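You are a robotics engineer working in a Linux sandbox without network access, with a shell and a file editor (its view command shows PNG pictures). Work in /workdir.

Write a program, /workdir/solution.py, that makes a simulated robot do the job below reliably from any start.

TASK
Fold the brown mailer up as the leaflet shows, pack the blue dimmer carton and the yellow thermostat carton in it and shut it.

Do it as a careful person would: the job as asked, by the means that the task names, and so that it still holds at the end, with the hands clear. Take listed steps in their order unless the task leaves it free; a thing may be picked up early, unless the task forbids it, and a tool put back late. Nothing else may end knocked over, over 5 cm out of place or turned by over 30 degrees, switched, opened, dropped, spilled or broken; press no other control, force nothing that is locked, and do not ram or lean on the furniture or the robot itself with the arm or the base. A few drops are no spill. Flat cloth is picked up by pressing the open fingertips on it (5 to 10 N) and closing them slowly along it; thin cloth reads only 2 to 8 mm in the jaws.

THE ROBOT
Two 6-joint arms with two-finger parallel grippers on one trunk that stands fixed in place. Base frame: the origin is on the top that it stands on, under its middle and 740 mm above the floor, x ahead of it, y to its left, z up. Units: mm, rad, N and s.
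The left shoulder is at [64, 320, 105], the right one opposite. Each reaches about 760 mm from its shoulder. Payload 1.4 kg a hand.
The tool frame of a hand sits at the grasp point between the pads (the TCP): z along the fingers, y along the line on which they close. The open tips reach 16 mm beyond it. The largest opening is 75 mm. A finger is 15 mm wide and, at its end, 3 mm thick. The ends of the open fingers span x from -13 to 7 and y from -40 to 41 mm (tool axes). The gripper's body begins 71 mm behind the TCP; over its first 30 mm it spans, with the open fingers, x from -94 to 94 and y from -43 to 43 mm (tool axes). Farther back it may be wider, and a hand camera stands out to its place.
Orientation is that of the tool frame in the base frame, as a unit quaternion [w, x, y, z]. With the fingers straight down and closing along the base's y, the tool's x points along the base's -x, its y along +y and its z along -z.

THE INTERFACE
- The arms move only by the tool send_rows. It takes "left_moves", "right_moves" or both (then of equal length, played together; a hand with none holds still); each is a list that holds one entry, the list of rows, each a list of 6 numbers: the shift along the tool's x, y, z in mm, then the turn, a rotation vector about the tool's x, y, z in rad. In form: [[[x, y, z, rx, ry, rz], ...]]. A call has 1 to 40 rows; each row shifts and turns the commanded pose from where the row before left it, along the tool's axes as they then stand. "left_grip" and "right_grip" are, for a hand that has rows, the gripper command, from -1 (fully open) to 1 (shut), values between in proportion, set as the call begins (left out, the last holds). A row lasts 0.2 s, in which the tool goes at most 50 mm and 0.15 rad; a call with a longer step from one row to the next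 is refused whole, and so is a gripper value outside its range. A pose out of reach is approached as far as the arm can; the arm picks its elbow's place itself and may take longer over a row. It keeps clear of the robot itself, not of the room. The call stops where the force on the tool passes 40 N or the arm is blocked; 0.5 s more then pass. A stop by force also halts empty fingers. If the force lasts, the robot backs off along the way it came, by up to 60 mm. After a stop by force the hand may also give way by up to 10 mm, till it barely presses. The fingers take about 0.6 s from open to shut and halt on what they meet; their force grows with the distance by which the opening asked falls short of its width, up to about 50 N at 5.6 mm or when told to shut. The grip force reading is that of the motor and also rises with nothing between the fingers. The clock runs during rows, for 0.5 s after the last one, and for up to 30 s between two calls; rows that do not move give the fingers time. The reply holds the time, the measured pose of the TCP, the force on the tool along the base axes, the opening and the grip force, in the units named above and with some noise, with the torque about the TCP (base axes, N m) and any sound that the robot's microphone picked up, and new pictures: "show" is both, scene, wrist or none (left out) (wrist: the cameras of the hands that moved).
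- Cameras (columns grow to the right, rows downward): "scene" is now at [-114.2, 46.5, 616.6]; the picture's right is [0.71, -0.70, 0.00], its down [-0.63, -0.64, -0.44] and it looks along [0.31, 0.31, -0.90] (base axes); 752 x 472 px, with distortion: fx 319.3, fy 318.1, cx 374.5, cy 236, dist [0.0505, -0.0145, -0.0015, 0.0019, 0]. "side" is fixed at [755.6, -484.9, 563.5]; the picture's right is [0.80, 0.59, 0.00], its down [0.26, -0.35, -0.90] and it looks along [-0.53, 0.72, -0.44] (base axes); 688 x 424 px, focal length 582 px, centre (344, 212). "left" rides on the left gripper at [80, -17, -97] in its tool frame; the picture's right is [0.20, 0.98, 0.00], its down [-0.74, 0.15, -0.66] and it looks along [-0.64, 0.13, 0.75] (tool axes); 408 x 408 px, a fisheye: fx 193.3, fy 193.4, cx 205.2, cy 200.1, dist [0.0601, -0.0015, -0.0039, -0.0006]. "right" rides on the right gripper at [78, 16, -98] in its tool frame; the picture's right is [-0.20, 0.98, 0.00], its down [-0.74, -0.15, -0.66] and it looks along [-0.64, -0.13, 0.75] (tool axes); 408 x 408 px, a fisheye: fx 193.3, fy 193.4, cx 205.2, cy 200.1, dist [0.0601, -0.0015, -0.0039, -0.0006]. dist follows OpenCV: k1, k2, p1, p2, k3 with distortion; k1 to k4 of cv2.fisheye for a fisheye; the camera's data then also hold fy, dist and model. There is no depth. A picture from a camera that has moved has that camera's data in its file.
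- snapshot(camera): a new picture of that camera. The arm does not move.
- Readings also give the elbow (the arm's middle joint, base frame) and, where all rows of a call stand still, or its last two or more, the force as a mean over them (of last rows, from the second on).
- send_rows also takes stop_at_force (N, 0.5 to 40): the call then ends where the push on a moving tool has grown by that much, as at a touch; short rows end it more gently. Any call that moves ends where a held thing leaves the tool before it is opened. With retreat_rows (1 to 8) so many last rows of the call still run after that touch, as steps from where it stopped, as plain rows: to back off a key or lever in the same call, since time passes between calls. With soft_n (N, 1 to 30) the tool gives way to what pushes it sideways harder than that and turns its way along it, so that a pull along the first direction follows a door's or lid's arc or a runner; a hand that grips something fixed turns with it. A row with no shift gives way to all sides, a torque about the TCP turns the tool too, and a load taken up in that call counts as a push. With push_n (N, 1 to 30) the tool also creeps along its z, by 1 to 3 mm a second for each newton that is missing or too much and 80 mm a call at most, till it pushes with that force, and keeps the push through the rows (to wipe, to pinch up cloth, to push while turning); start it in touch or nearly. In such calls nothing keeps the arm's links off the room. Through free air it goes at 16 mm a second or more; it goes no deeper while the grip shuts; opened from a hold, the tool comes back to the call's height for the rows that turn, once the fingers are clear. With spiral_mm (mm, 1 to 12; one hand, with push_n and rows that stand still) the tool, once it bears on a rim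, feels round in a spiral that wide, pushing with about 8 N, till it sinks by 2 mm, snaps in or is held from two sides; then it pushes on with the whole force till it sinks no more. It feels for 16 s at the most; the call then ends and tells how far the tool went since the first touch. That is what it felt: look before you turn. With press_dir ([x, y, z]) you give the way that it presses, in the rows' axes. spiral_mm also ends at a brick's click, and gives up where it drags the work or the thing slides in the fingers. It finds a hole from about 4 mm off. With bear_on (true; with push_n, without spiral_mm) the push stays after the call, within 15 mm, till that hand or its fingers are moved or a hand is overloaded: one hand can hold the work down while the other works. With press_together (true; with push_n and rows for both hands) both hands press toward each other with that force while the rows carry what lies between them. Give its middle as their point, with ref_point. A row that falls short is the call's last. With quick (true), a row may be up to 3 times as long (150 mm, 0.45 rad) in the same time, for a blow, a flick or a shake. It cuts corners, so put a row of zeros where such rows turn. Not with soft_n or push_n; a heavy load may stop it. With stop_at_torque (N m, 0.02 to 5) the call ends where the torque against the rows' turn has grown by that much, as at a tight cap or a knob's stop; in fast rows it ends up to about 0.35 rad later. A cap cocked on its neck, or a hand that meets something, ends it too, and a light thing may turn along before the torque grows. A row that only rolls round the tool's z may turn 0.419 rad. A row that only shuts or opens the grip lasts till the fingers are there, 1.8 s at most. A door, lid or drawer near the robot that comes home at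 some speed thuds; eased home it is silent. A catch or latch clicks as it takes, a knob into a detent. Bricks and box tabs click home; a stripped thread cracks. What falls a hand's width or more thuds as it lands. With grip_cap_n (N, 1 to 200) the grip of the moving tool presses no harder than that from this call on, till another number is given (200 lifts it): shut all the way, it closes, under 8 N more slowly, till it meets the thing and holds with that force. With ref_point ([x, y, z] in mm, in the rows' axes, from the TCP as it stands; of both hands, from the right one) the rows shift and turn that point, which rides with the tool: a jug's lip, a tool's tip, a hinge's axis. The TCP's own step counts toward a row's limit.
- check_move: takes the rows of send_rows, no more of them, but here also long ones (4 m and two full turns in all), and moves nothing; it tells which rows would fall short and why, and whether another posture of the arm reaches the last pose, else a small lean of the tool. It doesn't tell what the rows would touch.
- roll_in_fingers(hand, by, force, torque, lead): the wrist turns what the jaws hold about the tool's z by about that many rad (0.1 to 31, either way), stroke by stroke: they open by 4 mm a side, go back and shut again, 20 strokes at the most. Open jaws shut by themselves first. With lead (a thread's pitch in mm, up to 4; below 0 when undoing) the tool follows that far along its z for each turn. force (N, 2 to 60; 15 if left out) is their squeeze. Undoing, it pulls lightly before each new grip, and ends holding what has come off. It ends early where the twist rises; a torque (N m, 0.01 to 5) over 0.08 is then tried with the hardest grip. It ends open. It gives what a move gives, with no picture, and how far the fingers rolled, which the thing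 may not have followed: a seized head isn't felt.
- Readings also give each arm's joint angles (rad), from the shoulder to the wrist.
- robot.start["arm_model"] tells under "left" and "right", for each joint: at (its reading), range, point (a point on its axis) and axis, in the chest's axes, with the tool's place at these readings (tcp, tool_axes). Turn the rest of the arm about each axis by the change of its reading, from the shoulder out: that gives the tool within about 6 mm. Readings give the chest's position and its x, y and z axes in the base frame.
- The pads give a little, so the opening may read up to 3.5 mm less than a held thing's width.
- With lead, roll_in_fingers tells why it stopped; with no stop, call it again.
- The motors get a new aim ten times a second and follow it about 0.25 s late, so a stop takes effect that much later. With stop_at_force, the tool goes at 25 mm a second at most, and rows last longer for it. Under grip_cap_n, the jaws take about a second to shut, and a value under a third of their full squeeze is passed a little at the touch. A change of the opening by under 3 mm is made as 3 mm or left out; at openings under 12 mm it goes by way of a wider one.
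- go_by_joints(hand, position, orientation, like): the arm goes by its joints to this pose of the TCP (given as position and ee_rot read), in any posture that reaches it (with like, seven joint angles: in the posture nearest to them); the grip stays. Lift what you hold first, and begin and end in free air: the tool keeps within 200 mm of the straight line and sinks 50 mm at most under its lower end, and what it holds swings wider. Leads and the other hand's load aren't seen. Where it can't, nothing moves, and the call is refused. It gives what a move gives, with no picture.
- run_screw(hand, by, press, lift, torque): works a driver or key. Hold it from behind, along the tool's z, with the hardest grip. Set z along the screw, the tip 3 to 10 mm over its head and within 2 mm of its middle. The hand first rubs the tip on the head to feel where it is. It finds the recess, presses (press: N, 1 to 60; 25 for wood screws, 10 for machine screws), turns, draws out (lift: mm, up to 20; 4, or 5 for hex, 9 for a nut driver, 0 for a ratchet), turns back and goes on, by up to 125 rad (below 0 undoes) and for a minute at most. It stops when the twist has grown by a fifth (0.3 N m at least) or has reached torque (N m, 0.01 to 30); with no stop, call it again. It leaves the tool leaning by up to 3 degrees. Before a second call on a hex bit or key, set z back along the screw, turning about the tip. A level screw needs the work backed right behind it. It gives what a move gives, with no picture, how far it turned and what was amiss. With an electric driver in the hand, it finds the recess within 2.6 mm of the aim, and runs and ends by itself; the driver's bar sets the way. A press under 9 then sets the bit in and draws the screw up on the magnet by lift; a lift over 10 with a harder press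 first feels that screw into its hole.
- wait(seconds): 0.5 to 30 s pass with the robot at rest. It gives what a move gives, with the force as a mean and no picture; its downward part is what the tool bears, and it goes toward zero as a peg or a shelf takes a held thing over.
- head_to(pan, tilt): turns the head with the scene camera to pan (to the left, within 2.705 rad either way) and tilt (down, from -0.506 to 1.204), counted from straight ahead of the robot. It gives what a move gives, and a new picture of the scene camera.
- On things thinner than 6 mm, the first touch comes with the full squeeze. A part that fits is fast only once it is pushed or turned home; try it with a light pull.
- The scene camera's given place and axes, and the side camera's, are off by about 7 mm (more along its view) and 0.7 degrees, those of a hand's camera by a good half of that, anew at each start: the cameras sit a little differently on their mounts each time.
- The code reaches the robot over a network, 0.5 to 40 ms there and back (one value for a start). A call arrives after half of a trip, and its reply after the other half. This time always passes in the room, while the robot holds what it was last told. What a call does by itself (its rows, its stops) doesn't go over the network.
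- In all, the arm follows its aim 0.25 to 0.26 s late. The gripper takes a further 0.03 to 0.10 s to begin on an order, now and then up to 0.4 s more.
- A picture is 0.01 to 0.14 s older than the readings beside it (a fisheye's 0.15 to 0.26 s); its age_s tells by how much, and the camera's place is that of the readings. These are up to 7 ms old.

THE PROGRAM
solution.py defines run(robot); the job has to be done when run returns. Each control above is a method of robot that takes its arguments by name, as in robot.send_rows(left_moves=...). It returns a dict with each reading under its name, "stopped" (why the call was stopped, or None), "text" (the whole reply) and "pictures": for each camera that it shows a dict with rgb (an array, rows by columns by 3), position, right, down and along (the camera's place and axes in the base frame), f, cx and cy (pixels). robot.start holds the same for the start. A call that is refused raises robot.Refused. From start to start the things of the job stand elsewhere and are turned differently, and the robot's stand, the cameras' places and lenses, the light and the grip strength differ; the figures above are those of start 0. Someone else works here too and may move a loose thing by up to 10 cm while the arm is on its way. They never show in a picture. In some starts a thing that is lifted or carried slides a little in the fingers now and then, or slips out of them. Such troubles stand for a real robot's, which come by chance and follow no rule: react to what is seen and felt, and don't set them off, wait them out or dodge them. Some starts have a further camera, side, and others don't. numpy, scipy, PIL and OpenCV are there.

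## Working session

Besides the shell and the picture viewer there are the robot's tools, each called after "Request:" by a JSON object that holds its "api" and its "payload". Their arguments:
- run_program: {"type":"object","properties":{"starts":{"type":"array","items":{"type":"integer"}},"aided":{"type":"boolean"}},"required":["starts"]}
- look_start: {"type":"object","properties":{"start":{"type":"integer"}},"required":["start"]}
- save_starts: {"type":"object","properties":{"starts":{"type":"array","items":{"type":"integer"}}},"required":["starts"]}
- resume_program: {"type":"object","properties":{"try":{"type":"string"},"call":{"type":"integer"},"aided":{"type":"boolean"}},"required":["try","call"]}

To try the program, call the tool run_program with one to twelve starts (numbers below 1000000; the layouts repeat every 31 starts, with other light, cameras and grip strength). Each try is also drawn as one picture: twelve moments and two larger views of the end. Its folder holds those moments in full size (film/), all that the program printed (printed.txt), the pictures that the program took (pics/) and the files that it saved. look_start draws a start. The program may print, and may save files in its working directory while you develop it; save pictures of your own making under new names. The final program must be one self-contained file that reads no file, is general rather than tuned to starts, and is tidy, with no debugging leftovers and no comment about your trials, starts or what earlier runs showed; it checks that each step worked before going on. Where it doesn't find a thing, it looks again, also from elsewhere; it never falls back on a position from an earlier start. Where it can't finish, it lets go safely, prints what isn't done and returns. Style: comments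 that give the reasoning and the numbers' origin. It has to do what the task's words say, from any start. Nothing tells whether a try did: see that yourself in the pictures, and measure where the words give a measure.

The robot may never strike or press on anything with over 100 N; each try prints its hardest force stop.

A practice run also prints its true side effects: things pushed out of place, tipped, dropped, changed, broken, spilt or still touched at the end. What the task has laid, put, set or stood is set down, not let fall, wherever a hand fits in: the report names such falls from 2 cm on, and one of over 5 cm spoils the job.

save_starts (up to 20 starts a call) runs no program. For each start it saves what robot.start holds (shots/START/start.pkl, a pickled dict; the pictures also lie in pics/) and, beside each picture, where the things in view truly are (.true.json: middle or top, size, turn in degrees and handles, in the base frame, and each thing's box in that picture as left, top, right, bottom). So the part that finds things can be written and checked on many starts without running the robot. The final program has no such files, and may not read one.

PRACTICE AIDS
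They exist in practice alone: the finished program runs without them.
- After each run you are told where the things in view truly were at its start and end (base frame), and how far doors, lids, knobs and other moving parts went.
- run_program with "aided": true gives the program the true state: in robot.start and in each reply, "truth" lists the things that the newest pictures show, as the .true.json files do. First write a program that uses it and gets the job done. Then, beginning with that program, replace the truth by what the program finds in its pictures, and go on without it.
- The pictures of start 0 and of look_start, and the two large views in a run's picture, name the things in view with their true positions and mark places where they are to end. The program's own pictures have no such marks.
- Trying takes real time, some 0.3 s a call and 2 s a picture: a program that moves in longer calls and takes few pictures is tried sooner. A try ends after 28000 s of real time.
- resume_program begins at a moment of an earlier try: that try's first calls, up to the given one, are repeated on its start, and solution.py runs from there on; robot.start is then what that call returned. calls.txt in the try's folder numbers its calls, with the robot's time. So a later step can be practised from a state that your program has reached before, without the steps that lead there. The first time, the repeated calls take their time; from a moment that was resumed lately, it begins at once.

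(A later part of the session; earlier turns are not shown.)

View /workdir/tmp/c.png

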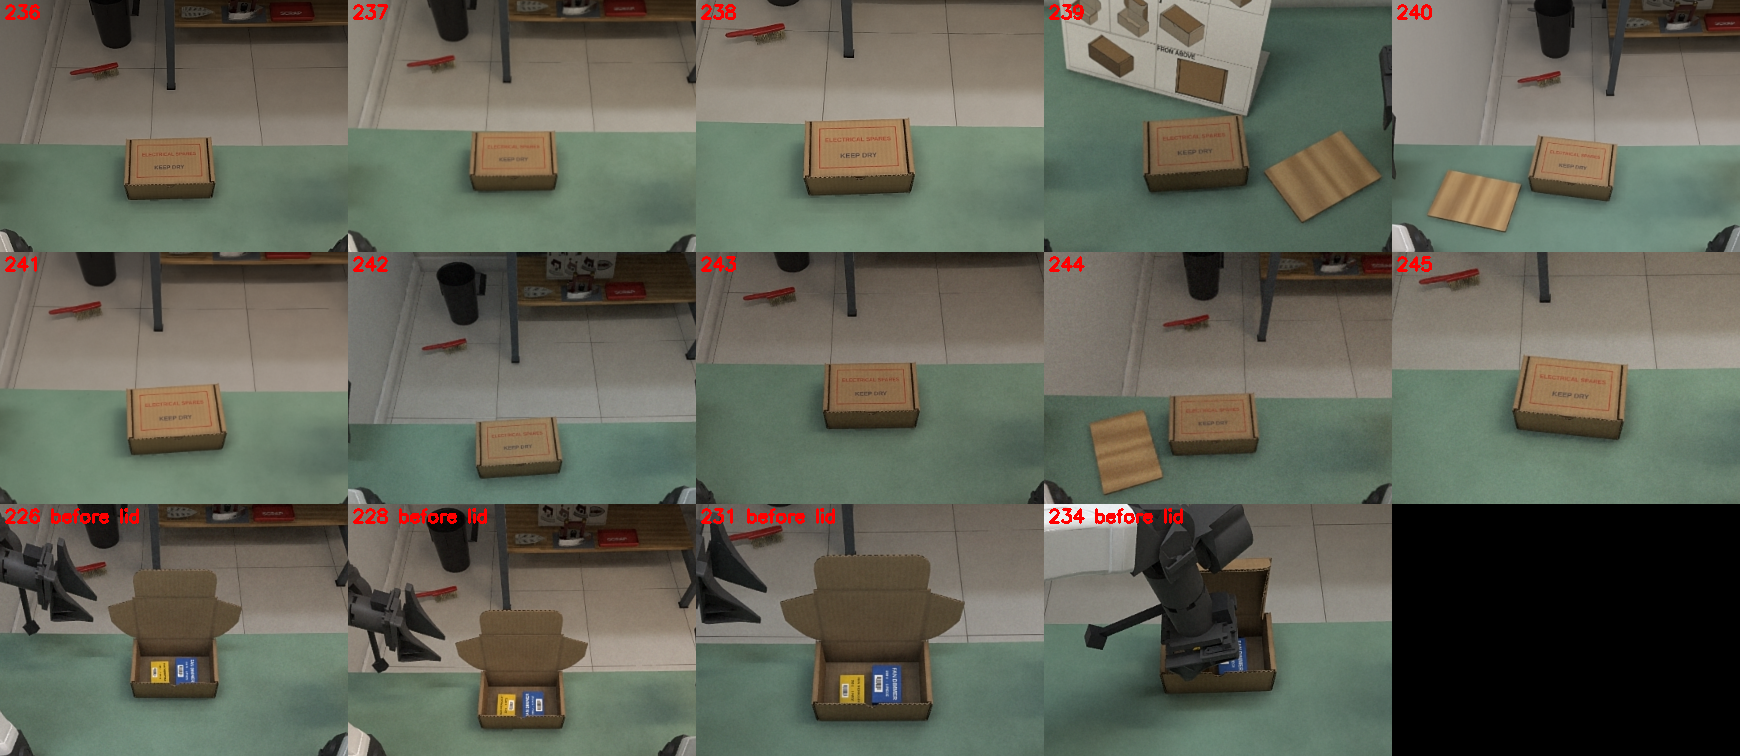

